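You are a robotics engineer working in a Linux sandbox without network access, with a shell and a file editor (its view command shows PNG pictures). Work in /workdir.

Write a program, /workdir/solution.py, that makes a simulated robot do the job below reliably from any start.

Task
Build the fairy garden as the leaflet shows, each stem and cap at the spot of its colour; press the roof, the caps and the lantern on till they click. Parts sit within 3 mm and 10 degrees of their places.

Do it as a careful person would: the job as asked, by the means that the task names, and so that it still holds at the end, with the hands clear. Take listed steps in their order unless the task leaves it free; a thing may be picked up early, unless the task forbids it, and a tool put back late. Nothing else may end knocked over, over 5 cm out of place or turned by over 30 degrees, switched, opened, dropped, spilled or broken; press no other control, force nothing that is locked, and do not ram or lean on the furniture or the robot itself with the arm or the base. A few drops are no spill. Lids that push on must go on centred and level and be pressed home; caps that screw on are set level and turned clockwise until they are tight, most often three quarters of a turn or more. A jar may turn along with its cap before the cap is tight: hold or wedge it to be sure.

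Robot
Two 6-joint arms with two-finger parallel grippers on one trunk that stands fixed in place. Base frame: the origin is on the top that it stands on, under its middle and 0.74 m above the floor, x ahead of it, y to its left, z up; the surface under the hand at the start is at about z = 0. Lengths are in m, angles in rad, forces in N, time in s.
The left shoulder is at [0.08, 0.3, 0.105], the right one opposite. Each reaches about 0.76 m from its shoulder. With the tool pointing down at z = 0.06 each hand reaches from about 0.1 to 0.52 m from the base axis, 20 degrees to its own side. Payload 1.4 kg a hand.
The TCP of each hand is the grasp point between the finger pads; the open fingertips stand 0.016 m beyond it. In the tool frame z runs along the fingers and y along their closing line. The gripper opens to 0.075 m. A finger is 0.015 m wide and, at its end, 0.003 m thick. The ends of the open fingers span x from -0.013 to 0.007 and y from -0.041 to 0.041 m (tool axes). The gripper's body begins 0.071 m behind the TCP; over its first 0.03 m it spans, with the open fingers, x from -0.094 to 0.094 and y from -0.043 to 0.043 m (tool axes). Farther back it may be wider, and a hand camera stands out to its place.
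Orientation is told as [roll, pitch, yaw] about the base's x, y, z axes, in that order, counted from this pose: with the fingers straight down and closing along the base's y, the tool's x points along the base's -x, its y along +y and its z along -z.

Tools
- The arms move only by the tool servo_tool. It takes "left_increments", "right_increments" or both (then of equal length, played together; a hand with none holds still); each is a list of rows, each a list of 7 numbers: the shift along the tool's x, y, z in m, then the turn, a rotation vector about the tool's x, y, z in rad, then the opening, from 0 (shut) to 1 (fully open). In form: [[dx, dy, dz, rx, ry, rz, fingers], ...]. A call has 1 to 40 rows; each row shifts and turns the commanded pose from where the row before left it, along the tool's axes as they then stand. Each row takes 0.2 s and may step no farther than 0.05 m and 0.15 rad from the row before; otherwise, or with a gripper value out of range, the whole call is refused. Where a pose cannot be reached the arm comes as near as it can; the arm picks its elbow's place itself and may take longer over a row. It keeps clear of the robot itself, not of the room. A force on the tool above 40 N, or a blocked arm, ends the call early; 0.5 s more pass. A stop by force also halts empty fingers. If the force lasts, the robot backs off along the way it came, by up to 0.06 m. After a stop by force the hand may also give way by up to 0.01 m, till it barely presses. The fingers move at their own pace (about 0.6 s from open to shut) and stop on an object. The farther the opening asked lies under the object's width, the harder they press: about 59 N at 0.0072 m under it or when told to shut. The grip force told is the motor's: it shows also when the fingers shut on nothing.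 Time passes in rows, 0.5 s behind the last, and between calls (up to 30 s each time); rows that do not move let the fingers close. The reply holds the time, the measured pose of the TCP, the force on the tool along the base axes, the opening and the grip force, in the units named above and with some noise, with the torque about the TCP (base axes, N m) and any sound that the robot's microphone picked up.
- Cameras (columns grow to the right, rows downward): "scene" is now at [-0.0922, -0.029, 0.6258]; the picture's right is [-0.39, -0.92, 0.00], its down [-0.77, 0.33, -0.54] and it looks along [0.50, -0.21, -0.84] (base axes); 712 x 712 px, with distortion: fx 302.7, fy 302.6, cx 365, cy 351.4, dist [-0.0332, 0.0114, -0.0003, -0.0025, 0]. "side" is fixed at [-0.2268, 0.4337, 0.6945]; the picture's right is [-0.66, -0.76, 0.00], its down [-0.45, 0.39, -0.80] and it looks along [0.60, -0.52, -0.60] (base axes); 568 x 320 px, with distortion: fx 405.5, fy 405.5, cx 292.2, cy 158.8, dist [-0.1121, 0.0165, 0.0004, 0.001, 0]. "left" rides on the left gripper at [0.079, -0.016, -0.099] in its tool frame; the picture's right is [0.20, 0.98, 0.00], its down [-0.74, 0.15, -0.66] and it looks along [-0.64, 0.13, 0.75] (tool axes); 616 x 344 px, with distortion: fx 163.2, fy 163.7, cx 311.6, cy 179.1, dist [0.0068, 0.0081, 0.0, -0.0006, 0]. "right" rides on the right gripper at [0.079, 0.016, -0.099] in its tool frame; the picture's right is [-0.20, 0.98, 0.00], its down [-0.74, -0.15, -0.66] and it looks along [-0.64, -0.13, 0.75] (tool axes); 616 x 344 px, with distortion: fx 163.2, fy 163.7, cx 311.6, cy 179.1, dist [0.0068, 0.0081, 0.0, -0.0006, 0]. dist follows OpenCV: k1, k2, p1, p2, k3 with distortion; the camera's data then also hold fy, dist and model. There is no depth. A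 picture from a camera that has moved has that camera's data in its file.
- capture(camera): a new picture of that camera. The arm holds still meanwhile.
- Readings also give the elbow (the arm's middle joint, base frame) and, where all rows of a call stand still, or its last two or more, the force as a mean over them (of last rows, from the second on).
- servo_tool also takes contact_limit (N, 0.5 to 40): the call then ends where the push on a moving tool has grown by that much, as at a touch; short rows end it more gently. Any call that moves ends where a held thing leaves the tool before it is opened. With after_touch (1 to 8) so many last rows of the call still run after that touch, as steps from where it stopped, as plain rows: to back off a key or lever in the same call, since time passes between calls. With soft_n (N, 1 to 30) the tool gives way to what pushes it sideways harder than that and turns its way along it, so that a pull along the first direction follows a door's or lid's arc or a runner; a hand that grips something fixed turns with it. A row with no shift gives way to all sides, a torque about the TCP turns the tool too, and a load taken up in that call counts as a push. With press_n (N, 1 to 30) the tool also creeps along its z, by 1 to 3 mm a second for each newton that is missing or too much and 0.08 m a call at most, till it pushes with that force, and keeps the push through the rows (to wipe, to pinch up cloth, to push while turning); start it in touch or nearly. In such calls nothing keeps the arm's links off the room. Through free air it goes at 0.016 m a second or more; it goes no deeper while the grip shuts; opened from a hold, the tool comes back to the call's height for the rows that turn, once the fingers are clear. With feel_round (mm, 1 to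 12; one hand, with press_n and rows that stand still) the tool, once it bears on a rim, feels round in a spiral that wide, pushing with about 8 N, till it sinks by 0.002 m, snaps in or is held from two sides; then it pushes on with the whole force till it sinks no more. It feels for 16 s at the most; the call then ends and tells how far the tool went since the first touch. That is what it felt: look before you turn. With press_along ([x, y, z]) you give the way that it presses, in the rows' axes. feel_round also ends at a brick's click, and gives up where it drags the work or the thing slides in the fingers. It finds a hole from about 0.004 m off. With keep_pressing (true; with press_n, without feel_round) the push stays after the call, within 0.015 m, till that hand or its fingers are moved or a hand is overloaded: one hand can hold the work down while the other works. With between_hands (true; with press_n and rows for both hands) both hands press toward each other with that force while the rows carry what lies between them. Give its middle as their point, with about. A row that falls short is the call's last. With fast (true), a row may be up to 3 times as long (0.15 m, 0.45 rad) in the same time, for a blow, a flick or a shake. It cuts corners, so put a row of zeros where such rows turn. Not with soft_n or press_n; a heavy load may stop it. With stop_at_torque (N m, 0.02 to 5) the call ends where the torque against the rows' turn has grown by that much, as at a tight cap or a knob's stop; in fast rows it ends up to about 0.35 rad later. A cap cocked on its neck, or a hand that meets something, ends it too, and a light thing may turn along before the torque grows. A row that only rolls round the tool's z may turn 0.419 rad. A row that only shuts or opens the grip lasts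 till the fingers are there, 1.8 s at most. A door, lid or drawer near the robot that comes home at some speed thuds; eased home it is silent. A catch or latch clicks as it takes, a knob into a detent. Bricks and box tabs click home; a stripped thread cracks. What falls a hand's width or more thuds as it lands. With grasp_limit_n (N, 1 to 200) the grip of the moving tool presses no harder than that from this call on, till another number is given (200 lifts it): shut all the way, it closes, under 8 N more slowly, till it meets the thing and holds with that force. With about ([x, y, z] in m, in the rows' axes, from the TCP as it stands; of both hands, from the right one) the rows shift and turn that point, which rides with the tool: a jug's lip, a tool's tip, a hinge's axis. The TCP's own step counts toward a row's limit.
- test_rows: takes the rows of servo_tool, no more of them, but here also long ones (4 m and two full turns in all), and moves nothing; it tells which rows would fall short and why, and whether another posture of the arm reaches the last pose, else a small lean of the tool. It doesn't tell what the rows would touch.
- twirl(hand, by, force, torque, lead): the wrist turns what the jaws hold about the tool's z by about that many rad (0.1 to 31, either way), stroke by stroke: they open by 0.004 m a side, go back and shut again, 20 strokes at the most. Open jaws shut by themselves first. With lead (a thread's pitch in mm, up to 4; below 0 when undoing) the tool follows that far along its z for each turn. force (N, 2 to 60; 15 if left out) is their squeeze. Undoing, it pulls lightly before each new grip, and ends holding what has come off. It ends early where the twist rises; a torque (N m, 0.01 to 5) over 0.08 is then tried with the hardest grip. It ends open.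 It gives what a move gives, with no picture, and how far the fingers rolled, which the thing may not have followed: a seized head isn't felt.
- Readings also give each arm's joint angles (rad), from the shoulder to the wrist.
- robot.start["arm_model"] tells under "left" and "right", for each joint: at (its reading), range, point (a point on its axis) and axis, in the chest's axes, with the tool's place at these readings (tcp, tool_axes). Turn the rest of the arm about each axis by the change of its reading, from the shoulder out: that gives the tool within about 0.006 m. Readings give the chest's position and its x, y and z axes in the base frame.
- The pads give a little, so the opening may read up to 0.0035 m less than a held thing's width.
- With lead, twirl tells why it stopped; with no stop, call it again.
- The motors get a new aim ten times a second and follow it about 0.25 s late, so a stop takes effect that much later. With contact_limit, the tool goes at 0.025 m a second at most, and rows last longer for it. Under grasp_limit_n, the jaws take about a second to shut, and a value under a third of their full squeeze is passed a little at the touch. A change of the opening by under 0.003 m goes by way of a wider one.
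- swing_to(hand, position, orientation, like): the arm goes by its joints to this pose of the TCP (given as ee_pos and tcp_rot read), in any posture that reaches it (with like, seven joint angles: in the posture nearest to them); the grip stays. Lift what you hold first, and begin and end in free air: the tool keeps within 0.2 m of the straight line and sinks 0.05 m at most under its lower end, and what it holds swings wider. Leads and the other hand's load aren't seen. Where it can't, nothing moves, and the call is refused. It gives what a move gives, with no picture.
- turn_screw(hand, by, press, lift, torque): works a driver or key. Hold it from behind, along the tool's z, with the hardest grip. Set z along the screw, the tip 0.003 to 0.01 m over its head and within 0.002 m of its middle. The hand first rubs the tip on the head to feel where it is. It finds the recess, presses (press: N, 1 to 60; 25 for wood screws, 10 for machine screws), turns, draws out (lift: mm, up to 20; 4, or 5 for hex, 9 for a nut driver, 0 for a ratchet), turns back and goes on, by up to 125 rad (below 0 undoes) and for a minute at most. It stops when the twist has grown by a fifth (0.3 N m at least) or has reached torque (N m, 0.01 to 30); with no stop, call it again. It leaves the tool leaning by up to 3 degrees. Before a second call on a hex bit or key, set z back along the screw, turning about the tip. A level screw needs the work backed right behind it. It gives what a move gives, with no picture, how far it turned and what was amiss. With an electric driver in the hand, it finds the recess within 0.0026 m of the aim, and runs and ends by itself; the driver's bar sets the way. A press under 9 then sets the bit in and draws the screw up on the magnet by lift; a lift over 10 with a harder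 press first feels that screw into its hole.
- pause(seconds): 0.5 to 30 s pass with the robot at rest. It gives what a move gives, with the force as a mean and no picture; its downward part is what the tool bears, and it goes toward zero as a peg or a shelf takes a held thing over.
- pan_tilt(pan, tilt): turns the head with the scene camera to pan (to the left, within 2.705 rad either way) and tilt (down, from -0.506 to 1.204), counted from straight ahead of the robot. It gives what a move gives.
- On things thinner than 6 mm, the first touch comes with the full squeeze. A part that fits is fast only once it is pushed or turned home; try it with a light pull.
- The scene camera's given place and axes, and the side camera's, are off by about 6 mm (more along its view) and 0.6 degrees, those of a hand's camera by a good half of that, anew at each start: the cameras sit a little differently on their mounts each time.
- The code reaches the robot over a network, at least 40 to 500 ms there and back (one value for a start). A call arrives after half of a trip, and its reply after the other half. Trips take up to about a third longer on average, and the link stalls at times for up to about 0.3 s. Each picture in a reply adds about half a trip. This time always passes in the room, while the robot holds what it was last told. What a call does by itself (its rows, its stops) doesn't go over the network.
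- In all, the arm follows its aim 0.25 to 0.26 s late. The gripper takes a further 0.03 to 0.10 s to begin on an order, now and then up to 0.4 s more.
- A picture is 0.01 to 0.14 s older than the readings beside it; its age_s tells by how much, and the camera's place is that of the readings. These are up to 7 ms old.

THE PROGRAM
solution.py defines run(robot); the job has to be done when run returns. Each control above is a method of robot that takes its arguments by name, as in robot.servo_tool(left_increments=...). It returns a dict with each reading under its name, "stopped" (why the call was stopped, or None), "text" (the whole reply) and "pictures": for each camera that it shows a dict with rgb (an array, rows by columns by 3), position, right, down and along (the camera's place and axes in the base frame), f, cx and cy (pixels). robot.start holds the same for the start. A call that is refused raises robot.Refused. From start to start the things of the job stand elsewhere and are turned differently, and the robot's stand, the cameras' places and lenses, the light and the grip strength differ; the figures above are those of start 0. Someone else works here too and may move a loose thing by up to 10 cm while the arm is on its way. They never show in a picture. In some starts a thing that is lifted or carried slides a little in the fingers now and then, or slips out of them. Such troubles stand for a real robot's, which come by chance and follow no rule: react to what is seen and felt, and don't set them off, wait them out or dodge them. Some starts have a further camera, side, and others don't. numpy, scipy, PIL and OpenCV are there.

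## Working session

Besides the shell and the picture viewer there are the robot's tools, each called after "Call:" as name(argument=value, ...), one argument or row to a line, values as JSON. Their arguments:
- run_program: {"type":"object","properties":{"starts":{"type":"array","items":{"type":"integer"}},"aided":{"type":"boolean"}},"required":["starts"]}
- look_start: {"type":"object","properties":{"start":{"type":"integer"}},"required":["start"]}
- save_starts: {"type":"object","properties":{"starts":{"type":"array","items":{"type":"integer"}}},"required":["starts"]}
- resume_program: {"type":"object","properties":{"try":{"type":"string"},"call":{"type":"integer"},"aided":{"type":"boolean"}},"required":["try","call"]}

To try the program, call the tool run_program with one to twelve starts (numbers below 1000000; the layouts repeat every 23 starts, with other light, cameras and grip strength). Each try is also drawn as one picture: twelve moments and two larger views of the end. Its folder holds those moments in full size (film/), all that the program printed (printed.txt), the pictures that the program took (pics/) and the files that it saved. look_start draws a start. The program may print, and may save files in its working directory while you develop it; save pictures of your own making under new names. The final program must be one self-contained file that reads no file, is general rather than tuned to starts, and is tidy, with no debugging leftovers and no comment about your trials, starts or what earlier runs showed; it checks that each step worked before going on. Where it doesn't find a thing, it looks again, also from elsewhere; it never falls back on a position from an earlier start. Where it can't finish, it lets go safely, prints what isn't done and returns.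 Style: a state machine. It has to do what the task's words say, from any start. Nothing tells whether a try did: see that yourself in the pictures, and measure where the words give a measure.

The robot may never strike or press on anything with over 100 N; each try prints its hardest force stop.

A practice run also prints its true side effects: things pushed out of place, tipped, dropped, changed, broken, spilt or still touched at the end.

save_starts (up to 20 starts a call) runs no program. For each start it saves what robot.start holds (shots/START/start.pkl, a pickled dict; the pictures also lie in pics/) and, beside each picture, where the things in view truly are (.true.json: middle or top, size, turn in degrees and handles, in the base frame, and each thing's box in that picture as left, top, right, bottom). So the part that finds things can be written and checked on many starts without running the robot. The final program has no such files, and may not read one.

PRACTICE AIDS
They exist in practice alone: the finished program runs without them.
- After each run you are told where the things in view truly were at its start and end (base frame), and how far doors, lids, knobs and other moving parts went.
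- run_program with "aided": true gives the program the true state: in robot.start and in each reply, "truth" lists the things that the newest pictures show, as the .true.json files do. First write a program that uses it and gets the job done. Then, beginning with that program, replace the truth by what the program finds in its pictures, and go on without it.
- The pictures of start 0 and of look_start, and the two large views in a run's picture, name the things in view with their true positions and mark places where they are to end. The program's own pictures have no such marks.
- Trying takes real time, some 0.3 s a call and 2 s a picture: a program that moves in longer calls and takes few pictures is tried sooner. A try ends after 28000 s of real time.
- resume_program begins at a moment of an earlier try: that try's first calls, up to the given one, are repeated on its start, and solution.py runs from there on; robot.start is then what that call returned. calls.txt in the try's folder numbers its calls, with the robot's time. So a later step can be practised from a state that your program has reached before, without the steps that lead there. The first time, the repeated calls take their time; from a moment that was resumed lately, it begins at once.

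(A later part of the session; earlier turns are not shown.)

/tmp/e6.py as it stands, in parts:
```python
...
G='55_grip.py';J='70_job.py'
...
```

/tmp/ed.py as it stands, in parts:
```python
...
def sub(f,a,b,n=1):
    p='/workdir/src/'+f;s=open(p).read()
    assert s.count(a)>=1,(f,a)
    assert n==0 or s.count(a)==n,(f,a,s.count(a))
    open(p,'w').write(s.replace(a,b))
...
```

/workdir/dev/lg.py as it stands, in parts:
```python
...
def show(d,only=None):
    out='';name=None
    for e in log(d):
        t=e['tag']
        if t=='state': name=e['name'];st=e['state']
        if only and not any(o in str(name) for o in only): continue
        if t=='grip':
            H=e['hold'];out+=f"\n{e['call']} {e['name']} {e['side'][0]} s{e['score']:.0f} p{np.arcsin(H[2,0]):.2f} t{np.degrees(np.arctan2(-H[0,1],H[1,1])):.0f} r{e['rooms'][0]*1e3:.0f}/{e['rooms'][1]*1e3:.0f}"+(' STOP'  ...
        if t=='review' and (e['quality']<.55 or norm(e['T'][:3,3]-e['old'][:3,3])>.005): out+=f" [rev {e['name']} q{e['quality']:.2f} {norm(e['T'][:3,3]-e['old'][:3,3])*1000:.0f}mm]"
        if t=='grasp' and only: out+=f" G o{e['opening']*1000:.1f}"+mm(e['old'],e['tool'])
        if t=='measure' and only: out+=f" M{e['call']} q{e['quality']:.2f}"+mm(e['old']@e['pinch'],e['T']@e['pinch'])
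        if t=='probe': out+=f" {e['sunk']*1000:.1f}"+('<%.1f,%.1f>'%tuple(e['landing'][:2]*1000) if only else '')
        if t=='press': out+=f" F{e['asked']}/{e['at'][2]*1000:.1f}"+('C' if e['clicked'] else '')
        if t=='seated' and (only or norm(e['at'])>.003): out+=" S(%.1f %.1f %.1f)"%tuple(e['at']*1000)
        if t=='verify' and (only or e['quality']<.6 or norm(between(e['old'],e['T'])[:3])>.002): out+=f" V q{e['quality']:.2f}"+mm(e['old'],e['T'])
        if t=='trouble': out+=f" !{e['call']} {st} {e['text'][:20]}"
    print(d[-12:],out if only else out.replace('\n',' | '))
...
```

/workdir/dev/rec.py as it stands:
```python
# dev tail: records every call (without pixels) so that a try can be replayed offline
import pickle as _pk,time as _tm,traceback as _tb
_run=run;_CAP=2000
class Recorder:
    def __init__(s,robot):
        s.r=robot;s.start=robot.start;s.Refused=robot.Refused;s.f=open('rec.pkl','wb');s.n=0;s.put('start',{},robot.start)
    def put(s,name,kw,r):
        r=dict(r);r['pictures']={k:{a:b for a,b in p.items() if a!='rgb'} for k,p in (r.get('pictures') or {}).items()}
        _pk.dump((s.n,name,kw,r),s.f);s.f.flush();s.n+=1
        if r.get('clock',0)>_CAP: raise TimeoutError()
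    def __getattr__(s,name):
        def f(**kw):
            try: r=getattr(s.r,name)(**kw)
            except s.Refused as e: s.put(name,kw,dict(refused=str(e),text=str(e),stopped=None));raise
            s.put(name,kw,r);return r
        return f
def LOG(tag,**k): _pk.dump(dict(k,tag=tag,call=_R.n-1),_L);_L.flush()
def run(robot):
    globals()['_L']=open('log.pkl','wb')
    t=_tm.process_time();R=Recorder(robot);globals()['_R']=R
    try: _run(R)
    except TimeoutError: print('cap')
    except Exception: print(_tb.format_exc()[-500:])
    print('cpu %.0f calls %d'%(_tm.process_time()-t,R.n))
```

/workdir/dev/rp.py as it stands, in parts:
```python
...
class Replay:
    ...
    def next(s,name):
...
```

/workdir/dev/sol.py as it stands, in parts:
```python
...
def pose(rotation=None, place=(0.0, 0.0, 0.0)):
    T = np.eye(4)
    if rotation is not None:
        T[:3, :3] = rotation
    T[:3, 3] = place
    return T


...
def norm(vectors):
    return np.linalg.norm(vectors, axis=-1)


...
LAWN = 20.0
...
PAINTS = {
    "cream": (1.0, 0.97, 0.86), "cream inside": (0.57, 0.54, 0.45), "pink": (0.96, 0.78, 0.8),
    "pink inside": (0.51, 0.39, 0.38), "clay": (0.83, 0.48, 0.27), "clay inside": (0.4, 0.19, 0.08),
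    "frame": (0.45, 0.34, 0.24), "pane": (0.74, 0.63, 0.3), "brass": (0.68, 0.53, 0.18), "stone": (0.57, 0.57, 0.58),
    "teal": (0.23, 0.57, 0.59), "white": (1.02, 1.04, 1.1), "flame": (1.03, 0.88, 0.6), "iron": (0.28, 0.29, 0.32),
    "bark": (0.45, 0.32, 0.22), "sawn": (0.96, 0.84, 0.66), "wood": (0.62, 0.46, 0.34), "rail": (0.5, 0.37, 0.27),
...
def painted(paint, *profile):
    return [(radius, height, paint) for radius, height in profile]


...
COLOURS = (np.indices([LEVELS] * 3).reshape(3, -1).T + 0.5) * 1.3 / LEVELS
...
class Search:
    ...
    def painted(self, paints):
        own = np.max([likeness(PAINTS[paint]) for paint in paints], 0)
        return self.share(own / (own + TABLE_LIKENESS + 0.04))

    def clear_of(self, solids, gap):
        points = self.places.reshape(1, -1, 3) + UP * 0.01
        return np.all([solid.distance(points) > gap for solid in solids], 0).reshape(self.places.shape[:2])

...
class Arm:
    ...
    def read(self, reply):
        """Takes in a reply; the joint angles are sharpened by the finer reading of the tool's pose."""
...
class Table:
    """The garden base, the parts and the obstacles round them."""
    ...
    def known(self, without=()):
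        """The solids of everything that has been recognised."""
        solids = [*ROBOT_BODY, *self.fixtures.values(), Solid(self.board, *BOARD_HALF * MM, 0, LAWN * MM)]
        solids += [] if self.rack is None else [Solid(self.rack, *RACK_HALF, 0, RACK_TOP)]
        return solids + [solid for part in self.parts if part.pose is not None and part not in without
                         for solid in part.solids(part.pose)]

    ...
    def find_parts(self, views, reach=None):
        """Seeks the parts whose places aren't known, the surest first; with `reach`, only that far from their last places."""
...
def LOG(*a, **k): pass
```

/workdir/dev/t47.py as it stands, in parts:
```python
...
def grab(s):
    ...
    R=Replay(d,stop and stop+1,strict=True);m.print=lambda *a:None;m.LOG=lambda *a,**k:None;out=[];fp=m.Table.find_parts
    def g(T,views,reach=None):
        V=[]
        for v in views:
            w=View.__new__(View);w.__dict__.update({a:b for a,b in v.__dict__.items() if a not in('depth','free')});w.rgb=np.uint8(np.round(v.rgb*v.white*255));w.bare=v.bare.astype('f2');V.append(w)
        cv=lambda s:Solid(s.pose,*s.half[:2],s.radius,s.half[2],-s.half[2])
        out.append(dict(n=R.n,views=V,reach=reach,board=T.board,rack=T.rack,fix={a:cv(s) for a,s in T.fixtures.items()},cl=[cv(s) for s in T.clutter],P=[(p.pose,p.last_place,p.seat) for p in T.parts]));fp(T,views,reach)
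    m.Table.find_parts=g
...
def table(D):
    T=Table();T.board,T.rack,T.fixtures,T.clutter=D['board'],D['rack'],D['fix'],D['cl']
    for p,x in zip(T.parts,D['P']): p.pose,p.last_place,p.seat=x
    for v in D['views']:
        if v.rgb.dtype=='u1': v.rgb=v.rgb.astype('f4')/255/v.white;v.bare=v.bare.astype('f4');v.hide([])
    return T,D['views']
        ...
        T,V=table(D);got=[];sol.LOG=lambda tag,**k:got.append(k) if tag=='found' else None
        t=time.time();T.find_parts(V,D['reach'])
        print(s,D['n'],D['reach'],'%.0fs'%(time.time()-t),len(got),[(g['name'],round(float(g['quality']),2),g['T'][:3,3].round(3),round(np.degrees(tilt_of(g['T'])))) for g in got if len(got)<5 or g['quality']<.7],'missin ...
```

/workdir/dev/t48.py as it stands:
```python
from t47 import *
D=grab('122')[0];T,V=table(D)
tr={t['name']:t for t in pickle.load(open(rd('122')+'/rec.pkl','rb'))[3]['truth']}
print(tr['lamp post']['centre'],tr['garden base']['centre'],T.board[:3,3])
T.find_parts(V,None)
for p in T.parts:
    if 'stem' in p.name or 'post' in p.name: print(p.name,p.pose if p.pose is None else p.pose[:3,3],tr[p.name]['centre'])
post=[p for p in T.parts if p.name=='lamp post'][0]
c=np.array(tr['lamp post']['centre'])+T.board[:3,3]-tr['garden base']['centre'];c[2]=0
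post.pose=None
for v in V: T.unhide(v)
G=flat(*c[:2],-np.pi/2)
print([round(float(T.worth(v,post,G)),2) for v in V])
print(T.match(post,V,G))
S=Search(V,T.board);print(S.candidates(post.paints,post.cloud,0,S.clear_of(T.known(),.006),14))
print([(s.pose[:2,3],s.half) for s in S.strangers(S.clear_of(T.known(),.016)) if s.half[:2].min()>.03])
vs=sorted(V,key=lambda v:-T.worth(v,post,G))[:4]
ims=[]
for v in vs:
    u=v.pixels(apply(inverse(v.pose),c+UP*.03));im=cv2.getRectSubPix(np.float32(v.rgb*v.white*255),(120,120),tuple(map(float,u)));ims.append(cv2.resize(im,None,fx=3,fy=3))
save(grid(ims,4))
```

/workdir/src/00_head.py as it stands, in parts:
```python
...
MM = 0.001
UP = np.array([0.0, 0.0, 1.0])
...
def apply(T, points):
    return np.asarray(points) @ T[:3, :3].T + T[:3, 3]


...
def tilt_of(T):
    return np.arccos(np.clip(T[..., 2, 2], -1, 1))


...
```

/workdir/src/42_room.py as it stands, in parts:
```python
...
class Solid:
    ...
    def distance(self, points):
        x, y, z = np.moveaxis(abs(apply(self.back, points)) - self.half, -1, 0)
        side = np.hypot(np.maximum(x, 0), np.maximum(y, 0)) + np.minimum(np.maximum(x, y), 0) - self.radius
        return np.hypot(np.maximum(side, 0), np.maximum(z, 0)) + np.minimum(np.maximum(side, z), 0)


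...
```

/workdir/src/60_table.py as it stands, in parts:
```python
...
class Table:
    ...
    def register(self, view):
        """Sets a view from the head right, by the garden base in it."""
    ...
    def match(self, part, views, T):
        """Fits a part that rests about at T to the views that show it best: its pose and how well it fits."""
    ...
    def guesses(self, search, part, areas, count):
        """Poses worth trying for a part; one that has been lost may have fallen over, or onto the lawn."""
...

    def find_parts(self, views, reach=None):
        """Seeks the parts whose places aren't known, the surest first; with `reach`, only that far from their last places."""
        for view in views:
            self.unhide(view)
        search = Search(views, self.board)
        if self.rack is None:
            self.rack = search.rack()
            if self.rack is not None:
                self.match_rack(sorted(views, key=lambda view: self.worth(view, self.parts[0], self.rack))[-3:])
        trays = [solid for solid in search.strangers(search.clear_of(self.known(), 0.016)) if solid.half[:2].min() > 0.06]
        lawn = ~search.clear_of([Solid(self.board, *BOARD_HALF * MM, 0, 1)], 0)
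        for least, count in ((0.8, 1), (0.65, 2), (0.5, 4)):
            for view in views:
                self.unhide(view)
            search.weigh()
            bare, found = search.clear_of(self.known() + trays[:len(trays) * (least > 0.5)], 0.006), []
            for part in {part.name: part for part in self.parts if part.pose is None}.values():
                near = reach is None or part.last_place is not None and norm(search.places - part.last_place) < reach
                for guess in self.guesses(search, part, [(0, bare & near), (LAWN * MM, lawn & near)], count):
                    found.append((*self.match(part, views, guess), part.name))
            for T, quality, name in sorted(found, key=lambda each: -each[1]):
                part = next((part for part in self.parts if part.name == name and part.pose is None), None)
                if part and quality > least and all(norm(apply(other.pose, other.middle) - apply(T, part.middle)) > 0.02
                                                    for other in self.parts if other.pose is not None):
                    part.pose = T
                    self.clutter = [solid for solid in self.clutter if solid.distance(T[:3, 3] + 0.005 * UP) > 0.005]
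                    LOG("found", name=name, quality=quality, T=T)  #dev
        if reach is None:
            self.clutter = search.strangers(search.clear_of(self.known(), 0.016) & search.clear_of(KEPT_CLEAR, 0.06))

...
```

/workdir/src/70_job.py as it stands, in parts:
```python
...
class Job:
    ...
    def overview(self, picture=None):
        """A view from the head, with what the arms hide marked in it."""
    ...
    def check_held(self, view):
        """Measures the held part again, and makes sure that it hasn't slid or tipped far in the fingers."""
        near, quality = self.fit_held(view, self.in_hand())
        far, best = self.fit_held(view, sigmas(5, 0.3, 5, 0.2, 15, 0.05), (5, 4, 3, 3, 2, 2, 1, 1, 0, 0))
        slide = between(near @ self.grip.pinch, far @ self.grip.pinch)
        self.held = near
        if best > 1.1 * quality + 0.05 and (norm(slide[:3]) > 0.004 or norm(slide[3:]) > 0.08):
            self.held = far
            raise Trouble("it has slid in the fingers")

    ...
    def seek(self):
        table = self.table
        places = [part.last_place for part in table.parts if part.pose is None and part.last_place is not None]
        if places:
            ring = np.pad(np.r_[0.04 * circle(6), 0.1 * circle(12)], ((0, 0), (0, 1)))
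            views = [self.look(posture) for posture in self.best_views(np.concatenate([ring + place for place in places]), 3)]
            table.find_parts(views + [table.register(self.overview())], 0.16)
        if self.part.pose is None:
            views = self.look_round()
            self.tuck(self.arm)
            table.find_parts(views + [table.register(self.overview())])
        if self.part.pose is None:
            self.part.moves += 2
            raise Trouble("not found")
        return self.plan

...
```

View /workdir/dev/a.png

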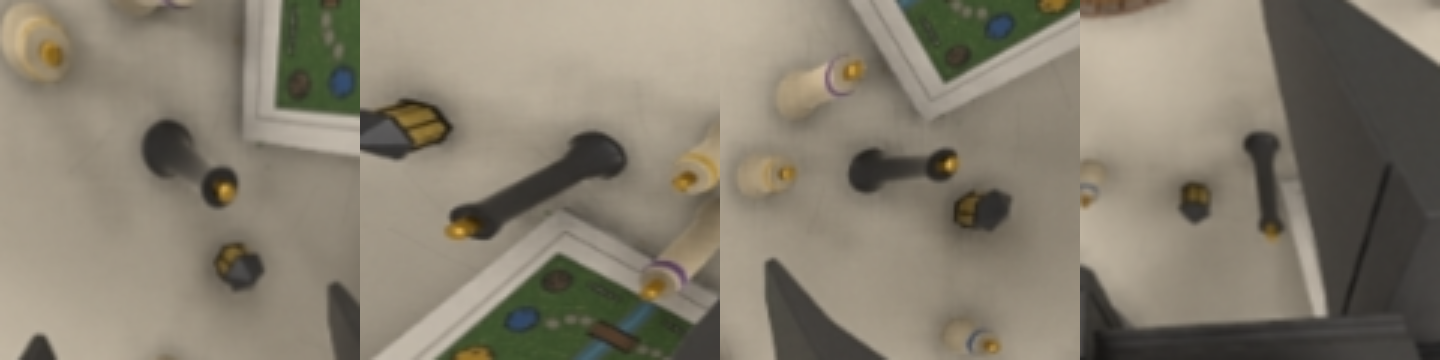

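```bash
cd /workdir/dev; export OMP_NUM_THREADS=1 OPENBLAS_NUM_THREADS=1; cat >> t48.py <<'E'
P=S.painted(post.paints);i,j=np.unravel_index(norm(S.places-[.4845,-.5332,0]).argmin(),S.places.shape[:2])
print(P[:,i,j],S.clear_of(T.known(),.006)[i,j],[(k,s.distance(np.array([.4845,-.5332,.01]))) for k,s in T.fixtures.items()])
print(PAINTS['iron'])
for k in range(len(V)): print(k,S.weights[k,:6,i,j].round(2),COLOURS[S.colours[k,2,i,j]].round(2))
E
python t48.py | tail -19; cat ../src/42_room.py
```

```text
[(array([0.352 , 0.1286]), array([0.09 , 0.094, 0.005])), (array([0.35  , 0.1286]), array([0.09 , 0.092, 0.008])), (array([0.35  , 0.1286]), array([0.09 , 0.092, 0.012])), (array([0.348 , 0.1286]), array([0.09 , 0.09 , 0.017])), (array([0.346 , 0.1286]), array([0.09 , 0.088, 0.023])), (array([0.3482, 0.1249]), array([0.0905, 0.0865, 0.035 ])), (array([0.342 , 0.1246]), array([0.086, 0.084, 0.05 ])), (array([0.334 , 0.1186]), array([0.08 , 0.072, 0.06 ]))]
[0.     0.     0.     0.     0.8622 0.7828 0.0017 0.0002] False [('far left', np.float64(0.5643429244190988)), ('wall', np.float64(0.20579919563809554)), ('leaflet', np.float64(0.030350695075491846))]
(0.28, 0.29, 0.32)
0 [0. 0. 0. 0. 0. 0.] [0.31 0.28 0.21]
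1 [0.   0.   0.   0.   0.13 0.13] [0.28 0.28 0.31]
2 [0.   0.   0.   0.   0.43 0.43] [0.21 0.21 0.24]
3 [0.   0.   0.   0.   0.15 0.15] [0.24 0.24 0.28]
4 [0.   0.   0.   0.   0.44 0.44] [0.24 0.24 0.24]
5 [0. 0. 0. 0. 0. 0.] [0.37 0.37 0.37]
6 [0.   0.   0.   0.   0.12 0.12] [0.28 0.28 0.28]
7 [0.   0.   0.   0.   0.   0.72] [0.31 0.31 0.31]
8 [0.   0.   0.   0.   0.31 0.31] [0.24 0.24 0.24]
9 [0.   0.   0.   0.   0.07 0.07] [0.24 0.28 0.28]
10 [0. 0. 0. 0. 0. 0.] [0.24 0.24 0.24]
11 [0. 0. 0. 0. 0. 0.] [0.02 0.02 0.02]
12 [0. 0. 0. 0. 0. 0.] [0.02 0.02 0.02]
13 [0. 0. 0. 0. 0. 0.] [0.34 0.34 0.37]
14 [0.   0.   0.   0.   0.06 0.06] [0.24 0.24 0.24]
15 [0. 0. 0. 0. 0. 0.] [0.34 0.37 0.41]

# ---------------------------------------------------------------- the room

class Solid:
    """An obstacle: a box that stands on the pose T, swollen sideways by `radius`."""

    def __init__(self, T, half_x, half_y, radius, top, bottom=0.0):
        self.pose = T @ shift(z=(top + bottom) / 2)
        self.back = inverse(self.pose)
        self.half, self.radius = np.array([half_x, half_y, (top - bottom) / 2]), radius
        self.extent = abs(T[:3, :3]) @ (self.half + [radius, radius, 0])

    def distance(self, points):
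        x, y, z = np.moveaxis(abs(apply(self.back, points)) - self.half, -1, 0)
        side = np.hypot(np.maximum(x, 0), np.maximum(y, 0)) + np.minimum(np.maximum(x, y), 0) - self.radius
        return np.hypot(np.maximum(side, 0), np.maximum(z, 0)) + np.minimum(np.maximum(side, z), 0)


def distances(points, solids, reach):
    """How far each point lies from the nearest solid, up to `reach` (one value a column)."""
    result = np.tile(reach, (len(points), 1))
    low, high = points.min(0) - reach[:, None], points.max(0) + reach[:, None]
    for solid in solids:
        near = ((low < solid.pose[:3, 3] + solid.extent) & (high > solid.pose[:3, 3] - solid.extent)).all(1)
        if near.any():
            result[:, near] = np.minimum(result[:, near], solid.distance(points[:, near]))
    return result


ROBOT_BODY = [Solid(shift(), 0, 0, 0.025, 0.7), Solid(shift(), 0, 0, 0.055, 0.05)] + [
    Solid(shift(0.06, y), 0.036, 0.1, 0, 0.02) for y in (-0.3, 0.3)]
KEPT_CLEAR = [Solid(shift(), 0, 0, 0.038, 0.7), Solid(shift(), 0, 0, 0.06, 0.06)] + [
    Solid(shift(0.06, y), 0.024, 0.098, 0.014, 0.059) for y in (-0.3, 0.3)]
POST = [np.c_[0.03 * circle(16), z + np.arange(16) % 2 * 0.05] for z in np.arange(0, 0.3, 0.04)]

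LEAFLET_LEAN = pose(rot([0, -1.1, 0]))
LEAFLET_LAWNS = np.array([(220, 152), (202, 45), (198, -58), (194, -160), (118, -50), (118, -150),
                          (35, 154), (34, 52), (40, -50), (44, -150)])


def scan(view, image, points, weights, xs, ys, yaws):
    """The pose on the table at which the weighted points gather the most from an image, and that sum."""
    places = np.stack(np.meshgrid(xs, ys, 0.0), -1).reshape(-1, 1, 3)
    scores = np.array([sample(image, view.project(places + apply(flat(0, 0, yaw), points))) @ weights for yaw in yaws])
    turn, place = np.unravel_index(scores.argmax(), scores.shape)
    return flat(*places[place, 0, :2], yaws[turn]), scores.max()


def find_leaflet(view, board):
    """The leaning leaflet behind the garden base, found by the lawns that are drawn on it."""
    offsets = np.array([(0, -25), (0, 5), (0, 25), (0, -51), (0, 51), (40, 0)])
    points = apply(LEAFLET_LEAN, np.pad((LEAFLET_LAWNS[:, None] + offsets).reshape(-1, 2), ((0, 0), (0, 1))) * MM)
    weights = np.tile([1, 1, 1, -0.5, -0.5, -2], len(LEAFLET_LAWNS)) / 30
    image = blur(lawn_share(view.rgb), 2) * view.free
    T, span = shift(board[0, 3] + 0.27, board[1, 3]), np.linspace(-1, 1, 25)
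    for reach in (0.18, 0.03):
        T, score = scan(view, image, points, weights, T[0, 3] + span * reach, T[1, 3] + span * reach,
                        yaw_of(T) + span[::2] * 2 * reach)
    return T if score > 0.05 else None


def find_wall(view, board):
    """The wall or table edge on the right, found by the dark seam at its foot."""
    light = np.log(view.rgb.mean(2) + 0.02)
    image = np.clip(light - cv2.medianBlur(np.uint8(np.clip(light * 80 + 200, 0, 255)), 15) / 80 + 2.5, -0.1, 0.03)
    image = np.float32(image * cv2.erode(view.free * (light > -1.0), np.ones((5, 5))))
    points = np.linspace((-0.3, 0, 0), (0.3, 0, 0), 100)
    T, score = scan(view, image, points, np.full(100, -0.01), [0.25], board[1, 3] - np.arange(0.2, 0.8, 0.002),
                    np.linspace(-0.1, 0.1, 21))
    return T if score > 0.015 else None
```

```bash
cd /workdir/dev; export OMP_NUM_THREADS=1 OPENBLAS_NUM_THREADS=1; cat > t48.py <<'E'
from t47 import *
D=grab('122')[0];T,V=table(D)
m=Table.match
def g(s,p,v,G):
    r=m(s,p,v,G)
    if p.name in('lantern','lamp post'): print(p.name,G[:2,3],r[0][:2,3],round(float(r[1]),2))
    return r
Table.match=g
T.find_parts(V,None)
for p in T.parts: print(p.name,None if p.pose is None else p.pose[:2,3],end=';')
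E
python t48.py | awk '$NF>0.3'; cat t40.py; cat mkds.py | head -30; ls /tmp/*.pkl
```

```text
lamp post [ 0.48   -0.5274] [ 0.4857 -0.5325] 0.78
lantern [ 0.48   -0.5274] [ 0.4825 -0.5282] 0.8
lamp post [ 0.48   -0.5274] [ 0.4857 -0.5325] 0.78
lamp post [ 0.486  -0.5274] [ 0.4857 -0.5315] 0.76
lamp post [ 0.474  -0.5274] [ 0.4836 -0.5327] 0.78
lamp post [ 0.48   -0.5334] [ 0.485  -0.5331] 0.81
lantern [ 0.48   -0.5274] [ 0.4825 -0.5282] 0.8
lantern [ 0.486  -0.5274] [ 0.4834 -0.5283] 0.82
lantern [ 0.48   -0.5214] [ 0.4809 -0.5263] 0.72
lantern [ 0.474  -0.5274] [ 0.4779 -0.5284] 0.56
lantern [ 0.48   -0.5334] [ 0.4812 -0.5307] 0.7
lantern [ 0.512  -0.5874] [ 0.5136 -0.5921] 0.79
lantern [ 0.518  -0.5874] [ 0.514  -0.5917] 0.78
lantern [ 0.512  -0.5814] [ 0.5141 -0.5907] 0.72
lantern [ 0.506  -0.5874] [ 0.5131 -0.5924] 0.79
lantern [ 0.512  -0.5934] [ 0.5133 -0.5924] 0.79
lamp post [0.424  0.1166] [0.4291 0.1217] 0.42
lamp post [0.43   0.1166] [0.4296 0.121 ] 0.42
lamp post [0.424  0.1226] [0.4292 0.1241] 0.42
lamp post [0.424  0.1106] [0.4278 0.1104] 0.43
lamp post [0.426  0.1726] [0.4277 0.1779] 0.38
lamp post [0.416  0.0646] [0.4176 0.0676] 0.45
lamp post [0.422  0.0646] [0.4218 0.0686] 0.42
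lamp post [0.416  0.0706] [0.4173 0.068 ] 0.45
lamp post [0.41   0.0646] [0.4107 0.0673] 0.39
lamp post [0.416  0.0586] [0.4179 0.0644] 0.37
door [ 0.0863 -0.0629];tea light [ 0.1518 -0.1519];lower storey [ 0.287  -0.1413];upper storey [ 0.4517 -0.2521];roof [ 0.4846 -0.025 ];chimney pot [ 0.356  -0.1517];lamp post None;tall stem [ 0.479  -0.4727];medium stem [ 0.4377 -0.4896];short stem [ 0.4672 -0.6519];lantern [ 0.4834 -0.5283];purple cap [ 0.3973 -0.4003];yellow cap [ 0.2753 -0.5657];blue cap [ 0.3326 -0.6283];stump [ 0.4503 -0.7002];bridge [ 0.3341 -0.5459];fence [ 0.1618 -0.0369];fence [ 0.124  -0.0499];fence [ 0.1998 -0.024 ];
from mkds import *
name=sys.argv[1];ims=[]
for e in views():
    if e['name']==name and e['st'] in sys.argv[2:]:
        v=ready(e,name);T=dict(e['seats'])[name];im=overlay(v,ready.K[name].shape,T,260);o=np.zeros((260,260,3));o[:im.shape[0],:im.shape[1]]=im[:260,:260];ims.append(label(o,e['s']))
ims=(ims+[ims[0]*0]*12)[:12]
cv2.imwrite('a.png',np.vstack([np.hstack(ims[i:i+4]) for i in(0,4,8)])[...,::-1])
# dataset: for each sight_board view of a try: view (pose in the board's frame), seated parts, held part
from lg import *
def make(d):
    out=[];S={}
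    def hook(tag,k,loc,n):
        if tag=='state': S['st']=k['state']
        if tag=='sight' and k['board'] is not None and S['st'] in('verify','carry','press'):
            J=loc['self'];v=loc['view'];w=View.__new__(View);w.__dict__.update({a:b for a,b in v.__dict__.items() if a not in('depth','free')})
            w.pose=inverse(k['board'])@v.pose;w.rgb=np.uint8(np.round(v.rgb*v.white*255));w.bare=v.bare.astype('f2')
            out.append(dict(n=n,st=S['st'],name=J.part.name,view=w,seats=[(p.name,p.seat) for p in J.table.parts if p.seat is not None]+([(J.part.name,J.part.goal@J.grip.roll)] if S['st']!='carry' else []),
               held=None if J.held is None else inverse(k['board'])@J.part.pose,pinch=J.grip.pinch))
    replay(d,hook);pickle.dump(out,open('/tmp/ds_%s.pkl'%d.split('/')[-1],'wb'))
def views(batch='016'):
    K={p.name:p for p in sum(kit(),[])}
    for f in sorted(glob.glob(f'/tmp/ds_{batch}_*.pkl')):
        for e in pickle.load(open(f,'rb')): e['s']=f[-7:-4];yield e
def ready(e,name):
    K=ready.K;v=View.__new__(View);v.__dict__.update(e['view'].__dict__);v.rgb=v.rgb.astype('f4')/255/v.white;v.bare=v.bare.astype('f4')
    v.hide([apply(T,K[n].cloud) for n,T in e['seats']+([(e['name'],e['held'])] if e['st']=='carry' else []) if n!=name]);return v
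ready.K={p.name:p for p in sum(kit(),[])}
if __name__=='__main__':
    for s in sys.argv[1:]: make(rd(s))
/tmp/ds_016_start115.pkl
/tmp/ds_016_start116.pkl
/tmp/ds_016_start117.pkl
/tmp/ds_016_start119.pkl
/tmp/ds_016_start120.pkl
/tmp/ds_016_start121.pkl
/tmp/ds_016_start122.pkl
/tmp/ds_016_start123.pkl
/tmp/ds_016_start124.pkl
/tmp/ds_016_start125.pkl
/tmp/ds_016_start126.pkl
/tmp/fp117.pkl
/tmp/fp118.pkl
/tmp/fp122.pkl
/tmp/fp124.pkl
/tmp/s100.pkl
/tmp/s101.pkl
/tmp/s105.pkl
/tmp/s108.pkl
/tmp/s109.pkl
/tmp/s92.pkl
/tmp/s94.pkl
/tmp/s95.pkl
/tmp/s98.pkl
/tmp/s99.pkl
```

```bash
cd /workdir; cat src/00_head.py | head -30; cat /tmp/ed.py; cat > /tmp/e1.py <<'E'
from ed import *
f='/workdir/src/60_table.py'
s=open(f).read()
a=s.index("            bare, found = search.clear_of(");b=s.index("        if reach is None:\n            self.clutter")
s=s[:a]+'''            bare, found = search.clear_of(self.known() + trays[:len(trays) * (least > 0.5)], 0.006), []
            for part in {part.name: part for part in self.parts if part.pose is None}.values():
                near = workplace | (part.last_place is not None and norm(search.places - part.last_place) < 0.16)
                for guess in self.guesses(search, part, [(0, bare & near), (LAWN * MM, lawn & near)], count):
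                    T, quality = self.match(part, views, guess)
                    found.append((quality * (1 - 0.08 * tilt_of(T)), T, apply(T, part.middle), part.name))
            self.share_out(found, least)
'''+s[b:]
s=s.replace('''    def find_parts(self, views, reach=None):
        """Seeks the parts whose places aren't known, the surest first; with `reach`, only that far from their last places."""
''','''    def share_out(self, found, least):
        """Gives the missing parts the places that suit them best as a whole, one part to a place."""
        taken = [apply(part.pose, part.middle) for part in self.parts if part.pose is not None]
        places = []
        for quality, T, middle, name in sorted(found, key=lambda each: -each[0]):
            if quality > 0.4 and all(norm(middle - other) > 0.02 for other in taken):
                fits = next((fits for other, fits in places if norm(middle - other) < 0.02), None)
                if fits is None:
                    places.append((middle, {name: (quality, T)}))
                else:
                    fits.setdefault(name, (quality, T))
        missing = [part for part in self.parts if part.pose is None]
        gains = np.reshape([[fits.get(part.name, [0.4])[0] for _, fits in places] for part in missing], (len(missing), len(places)))
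        for i, k in zip(*optimize.linear_sum_assignment(gains, maximize=True)):
            if gains[i, k] > least:
                T = missing[i].pose = places[k][1][missing[i].name][1]
                self.clutter = [solid for solid in self.clutter if solid.distance(T[:3, 3] + 0.005 * UP) > 0.005]
                LOG("found", name=missing[i].name, quality=gains[i, k], T=T)  #dev

    def find_parts(self, views, everywhere=True):
        """Seeks the parts whose places aren't known, the surest first: round their last places, or all round the garden base."""
''')
s=s.replace('''        for least, count in ((0.8, 1), (0.65, 2), (0.5, 4)):''','''        workplace = (search.places[..., 1] < self.board[1, 3] + 0.37) & everywhere
        for least, count in ((0.8, 1), (0.65, 2), (0.45, 4)):''')
s=s.replace("        if reach is None:\n            self.clutter","        if everywhere:\n            self.clutter")
open(f,'w').write(s)
sub('/workdir/src/70_job.py','[table.register(self.overview())], 0.16)','[table.register(self.overview())], everywhere=False)')
E
cd /tmp; python e1.py; cd /workdir; grep -n "import" src/00_head.py
```

```text
"""Builds the fairy garden with two soft arms, guided by the hand cameras.

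Poses are 4 x 4 matrices in metres. The kit's tables are in millimetres.
"""
import cv2
import numpy as np
from scipy import ndimage
from scipy.optimize import least_squares
from scipy.sparse.csgraph import dijkstra
from scipy.spatial.transform import Rotation

MM = 0.001
UP = np.array([0.0, 0.0, 1.0])
TOOL_DOWN = np.diag([-1.0, 1.0, -1.0])


# ---------------------------------------------------------------- geometry

def rot(vector):
    return cv2.Rodrigues(np.asarray(vector, float))[0]


def rotvec(matrix):
    return Rotation.from_matrix(matrix).as_rotvec()


def pose(rotation=None, place=(0.0, 0.0, 0.0)):
    T = np.eye(4)
    if rotation is not None:
        T[:3, :3] = rotation
import re
def sub(f,a,b,n=1):
    p='/workdir/src/'+f;s=open(p).read()
    assert s.count(a)>=1,(f,a)
    assert n==0 or s.count(a)==n,(f,a,s.count(a))
    open(p,'w').write(s.replace(a,b))
def between(f,a,b,new):
    p='/workdir/src/'+f;s=open(p).read();i=s.index(a);j=s.index(b,i+1) if b else len(s)
    open(p,'w').write(s[:i]+new+s[j:])
5:import cv2
6:import numpy as np
7:from scipy import ndimage
8:from scipy.optimize import least_squares
9:from scipy.sparse.csgraph import dijkstra
10:from scipy.spatial.transform import RotationTraceback (most recent call last):
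  File "/tmp/e1.py", line 41, in <module>
    sub('/workdir/src/70_job.py','[table.register(self.overview())], 0.16)','[table.register(self.overview())], everywhere=False)')
    ~~~^^^^^^^^^^^^^^^^^^^^^^^^^^^^^^^^^^^^^^^^^^^^^^^^^^^^^^^^^^^^^^^^^^^^^^^^^^^^^^^^^^^^^^^^^^^^^^^^^^^^^^^^^^^^^^^^^^^^^^^^^^^^
  File "/tmp/ed.py", line 3, in sub
    p='/workdir/src/'+f;s=open(p).read()
                          ~~~~^^^
FileNotFoundError: [Errno 2] No such file or directory: '/workdir/src//workdir/src/70_job.py'
```

```bash
cd /tmp; cat > e2.py <<'E'
from ed import *
sub('70_job.py','[table.register(self.overview())], 0.16)','[table.register(self.overview())], everywhere=False)')
sub('00_head.py','import least_squares','import least_squares, linear_sum_assignment')
sub('60_table.py','optimize.linear_sum','linear_sum')
E
python e2.py; cd /workdir; ./build.sh rec.py; cd dev; sed -i "s/T.find_parts(V,D\['reach'\])/T.find_parts(V,D['reach'] in (None,True))/; s/def g(T,views,reach=None):/def g(T,views,reach=None,**kw):/; s/reach=reach,board/reach=kw.get('everywhere',reach),board/; s/;fp(T,views,reach)/;fp(T,views,*[reach]*(reach is not None),**kw)/" t47.py; grep -l "s92\|/tmp/s" *.py; cat t32.py; export OMP_NUM_THREADS=1 OPENBLAS_NUM_THREADS=1; (python t47.py 117,118 > /tmp/o1 2>&1 &); python t47.py 122,124; cat /tmp/o1
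```

```text
ld.py
mk12.py
t5.py
from tr import *
import collections
rows=collections.defaultdict(list)
for s in range(115,127):
    d=rd(s);TR=truths(d);L=log(d);B=None
    for e in L:
        t=e['tag']
        if t=='state': st=e['state']
        if t=='grip': H=e['hold'];p=np.arcsin(H[2,0]);first=True
        if t=='grasp': G=e['tool']
        if t=='sight' and e['board'] is not None: B=e['board']
        if t=='measure' and st=='align' and first:
            first=False
            r=err(TR.get(e['call'],[]),e['name'],e['T'],B)
            if r: rows[e['name']].append((s,p,norm(G[:2,3]-(.06,-.3)),*(r[0]@(e['T']@e['pinch'])[:3,:3]*1000)))
for n,R in rows.items():
    R=np.array(R);k=np.tan(np.arctan2(.079,.112)-R[:,1])
    print('%-13s'%n,'x+kz',' '.join('%4.1f'%v for v in R[:,3]+k*R[:,5]),'| y sd %.1f'%R[:,4].std(),'| z',' '.join('%4.1f'%v for v in R[:,5]))
A=np.concatenate([np.array(R) for R in rows.values()])
for p in np.unique(A[:,1].round(2)):
    m=A[:,1].round(2)==p;print(p,m.sum(),'z',A[m,5].mean().round(1),A[m,5].std().round(1),'x',A[m,3].mean().round(1),A[m,3].std().round(1))
for lo in np.arange(.1,.65,.08):
    m=(A[:,2]>lo)&(A[:,2]<lo+.08)
    if m.any(): print('r',lo.round(2),m.sum(),A[m,5].mean().round(1),A[m,5].std().round(1))
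for s,a,b in((125,599,612),(116,612,625),(125,816,825),(116,864,875)):
    T,ch=trace(rd(s))
    for c in T:
        if a<=c['n']<=b: print(c['n'],((c['aims'][-1]-c['q'])*1000).round(),c['r']['right_contact_force'],c['r']['right_moment'],c['r']['text'][:50].replace('\n',' '))
    print(c['q'])
122 35 None 11s 19 [('fence', 0.5, array([ 0.2  , -0.024,  0.005]), 0)] missing []
122 314 None 3s 0 [] missing ['lamp post']
122 338 0.15 3s 1 [('lamp post', 0.62, array([0.416, 0.049, 0.   ]), 0)] missing []
122 932 0.15 7s 2 [('fence', 0.61, array([ 0.036, -0.082,  0.002]), 90), ('fence', 0.58, array([0.147, 0.009, 0.002]), 90)] missing []
124 35 None 8s 19 [] missing []
124 72 0.15 13s 1 [('lower storey', 1.1, array([ 0.237, -0.205,  0.   ]), 0)] missing []
117 35 None 6s 19 [] missing []
117 487 0.15 1s 1 [('stump', 0.98, array([ 0.482, -0.694,  0.   ]), 0)] missing []
117 503 0.15 4s 1 [('bridge', 1.0, array([ 0.132, -0.522,  0.   ]), 0)] missing []
118 35 None 8s 19 [('short stem', 0.7, array([ 0.366, -0.432,  0.   ]), 0), ('fence', 0.61, array([0.284, 0.203, 0.005]), 0)] missing []
118 81 0.15 3s 1 [('tea light', 0.96, array([0.149, 0.059, 0.   ]), 0)] missing []
118 148 0.15 7s 1 [('upper storey', 0.68, array([0.369, 0.231, 0.026]), 94)] missing []
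118 164 None 8s 1 [('upper storey', 0.67, array([0.37 , 0.228, 0.026]), 94)] missing []
```

```bash
cd /tmp; cat > e3.py <<'E'
from ed import *
sub('70_job.py','if best > 1.1 * quality + 0.05 and','if best > quality + 0.08 and')
p='/workdir/dev/lg.py';s=open(p).read()
s=s.replace("""        if t=='press':""","""        if t=='touch' and only: out+="t(%.1f %.1f %.1f)"%tuple((e['at']-e['lead']*UP)*1000)+f"c{e['chance']:.1f}"
        if t=='press':""")
s=s.replace("""out+=" S(%.1f %.1f %.1f)"%tuple(e['at']*1000)""","""out+=" S(%.1f %.1f %.1f)"%tuple(e['at']*1000)+f"c{e.get('chance',0):.1f}\"""")
s=s.replace("(only or norm(e['at'])>.003)","(only or norm(e['at'])>.003 or e.get('chance',1)<.9)")
s=s.replace("""f" M{e['call']} q""","""f" {'L' if e.get('loose') else 'M'}{e['call']} q""")
open(p,'w').write(s)
E
python e3.py; cd /workdir; sed -i 's/_CAP=2000/_CAP=2300/' dev/rec.py; ./build.sh rec.py; cd dev; export OMP_NUM_THREADS=1 OPENBLAS_NUM_THREADS=1; (timeout 500 python t47.py 115,116,119,120 > /tmp/o1 2>&1 &); timeout 500 python t47.py 121,123,125,126; sleep 20; cat /tmp/o1; cat bench.py
```

```text
121 35 None 6s 19 [('fence', 0.66, array([0.231, 0.212, 0.005]), 0), ('fence', 0.63, array([0.312, 0.216, 0.005]), 0)] missing []
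121 531 0.15 7s 2 [('fence', 0.8, array([0.315, 0.217, 0.005]), 0), ('fence', 0.72, array([0.386, 0.283, 0.002]), 90)] missing []
123 35 None 12s 18 [('yellow cap', 0.49, array([ 0.218, -0.513,  0.   ]), 0)] missing ['blue cap']
123 541 None 1s 1 [('blue cap', 0.96, array([ 0.24 , -0.594,  0.   ]), 0)] missing []
125 35 None 6s 19 [] missing []
125 1058 0.15 4s 1 [('fence', 0.74, array([ 0.245, -0.114,  0.002]), 90)] missing []
125 1074 None 6s 1 [('fence', 0.98, array([ 0.53 , -0.237,  0.   ]), 0)] missing []
126 35 None 6s 19 [] missing []
115 35 None 9s 19 [] missing []
116 35 None 7s 19 [('door', 0.58, array([ 0.234, -0.005,  0.005]), 0), ('fence', 0.62, array([0.313, 0.009, 0.005]), 0), ('fence', 0.56, array([0.352, 0.015, 0.005]), 0)] missing []
119 35 None 6s 19 [] missing []
120 35 None 10s 18 [('blue cap', 0.69, array([ 0.158, -0.505,  0.   ]), 0), ('fence', 0.6, array([0.253, 0.113, 0.005]), 0), ('fence', 0.47, array([0.173, 0.114, 0.005]), 0)] missing ['door']
120 51 None 1s 2 [('door', 0.97, array([0.132, 0.114, 0.005]), 0), ('fence', 0.9, array([0.172, 0.114, 0.005]), 0)] missing []
118 188 None 9s 1 [('upper storey', 0.67, array([0.37 , 0.232, 0.026]), 94)] missing []
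118 196 0.15 19s 1 [('upper storey', 0.53, array([0.37 , 0.228, 0.026]), 94)] missing []
118 212 None 11s 1 [('upper storey', 0.73, array([0.369, 0.229, 0.026]), 94)] missing []
# planning benchmark with an ideal robot: python3 bench.py layouts seed
from lg import *
import traceback
def layout(k):
    f=f'/workdir/dev/lay/{k}.pkl'
    if os.path.exists(f): return pickle.load(open(f,'rb'))
    if k<12 or glob.glob(f'/workdir/runs/*_start{115+k}'):
        from job import job
        L=log(rd(115+k));c=[e for e in L if e['tag']=='grip'][0]['call'];J,_,m=job(115+k,c);T=J.table
        cv=lambda s:(s.pose,*s.half[:2],s.radius,s.half[2],-s.half[2])
        D=dict(board=T.board,rack=T.rack,fix={a:cv(s) for a,s in T.fixtures.items()},cl=[cv(s) for s in T.clutter],P=[p.pose for p in T.parts],err=J.arm.chain.errors)
        os.makedirs('/workdir/dev/lay',exist_ok=True);pickle.dump(D,open(f,'wb'));return D
    tr=truth(k);P=lambda t,z=0:flat(*t['centre'][:2],np.radians(t['yaw']),z)
    T=Table();T.board=P([t for t in tr if t['name']=='garden base'][0]);T.take_as_crowded();T.find_fixtures(View(start(k)['pictures']['scene']),False);T.fixtures['leaflet']=Solid(shift(.51,T.board[1,3]-.03)@LEAFLET_LEAN@shift(.1),.205,.215,0,.006,-.2)
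    poses=[]
    for p in T.parts:
        t=next((t for t in tr if t['name']==NM.get(p.name,p.name)),None)
        if t: tr.remove(t)
        poses.append(t and P(t,.005*p.racked))
    return dict(board=T.board,rack=poses[0]@inverse(RACK_SLOTS[0]),fix={a:(s.pose,*s.half[:2],s.radius,s.half[2],-s.half[2]) for a,s in T.fixtures.items()},cl=[],P=poses,err=Chain.USUAL)
Arm.FRICTION=Arm.FRICTION*0;Arm.DROOP=Arm.DROOP*0
sol.fit_shape=lambda views,shape,T,*a,**k:(T,.6)
_sg=Arm.set_grip
def setup(k,seed=0):
    D=layout(k);R=Fake(k);J=Job(R);Tb=J.table;rng=np.random.default_rng(seed*100+k)
    M=shift(*rng.uniform(-.025,.025,2)) if seed else np.eye(4)
    Tb.board=M@D['board'];Tb.rack=M@D['rack'];Tb.fixtures={a:Solid(M@s[0],*s[1:]) for a,s in D['fix'].items()};Tb.clutter=[Solid(M@s[0],*s[1:]) for s in D['cl']]
    for p,T in zip(Tb.parts,D['P']):
        if T is None: p.moves=99
        else: p.pose=M@T@flat(0,0,rng.uniform(-.5,.5)*(seed>0)*(not p.racked))
    J.arm.chain.errors=D['err'].copy();J.arm.hand=inverse(J.arm.chain.mount@step(D['err'][21:]))
    J.surveyed=J.arm.calibrated=True
    J.tuck(J.arms[1],[-1.0]);J.tuck(J.arm)
    Tb.review=lambda *a:True;Tb.match_turn=lambda p,v,T:T;Tb.sight=lambda v,r=0:Tb.board
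    def cal(): J.arm.calibrated=True;return J.approach
    J.calibrate=cal;J.missing=lambda *a:[]
    def f(s,o): R.r[s.side+'_opening']=o or J.grip.width;_sg(s,o)
    Arm.set_grip=f
    def push(s,*a): s.clicked=True
    Arm.push=push
    for a in J.arms: a.mark_hand=lambda v:None
    return J,R
def play(J,R,tag=''):
    st=J.choose;t=time.process_time();out=''
    sol.print=lambda *a:None
    while st:
        if st==J.grasp:
            g=J.grip;p=np.arcsin(g.hold[2,0])
            if J.spot is not None or g.score<-14 or p<-.55 or J.arm.side=='left': out+=f" [{J.part.name} {J.arm.side[0]}{g.score:.0f} p{p:.2f}{' STOP' if J.spot is not None else ''}]"
        try: st=st()
        except Trouble as e: out+=f" !{J.part and J.part.name} {st.__name__} {e}";st=J.after_trouble(e)
    print(tag,'cpu %.0f'%(time.process_time()-t),out,'LEFT',[p.name for p in J.table.parts if p.seat is None and p.moves<99],flush=True)
if __name__=='__main__':
    for k in eval(sys.argv[1]):
        for seed in eval(sys.argv[2]) if sys.argv[2:] else [0]: play(*setup(k,seed),f'{k}/{seed}')
```

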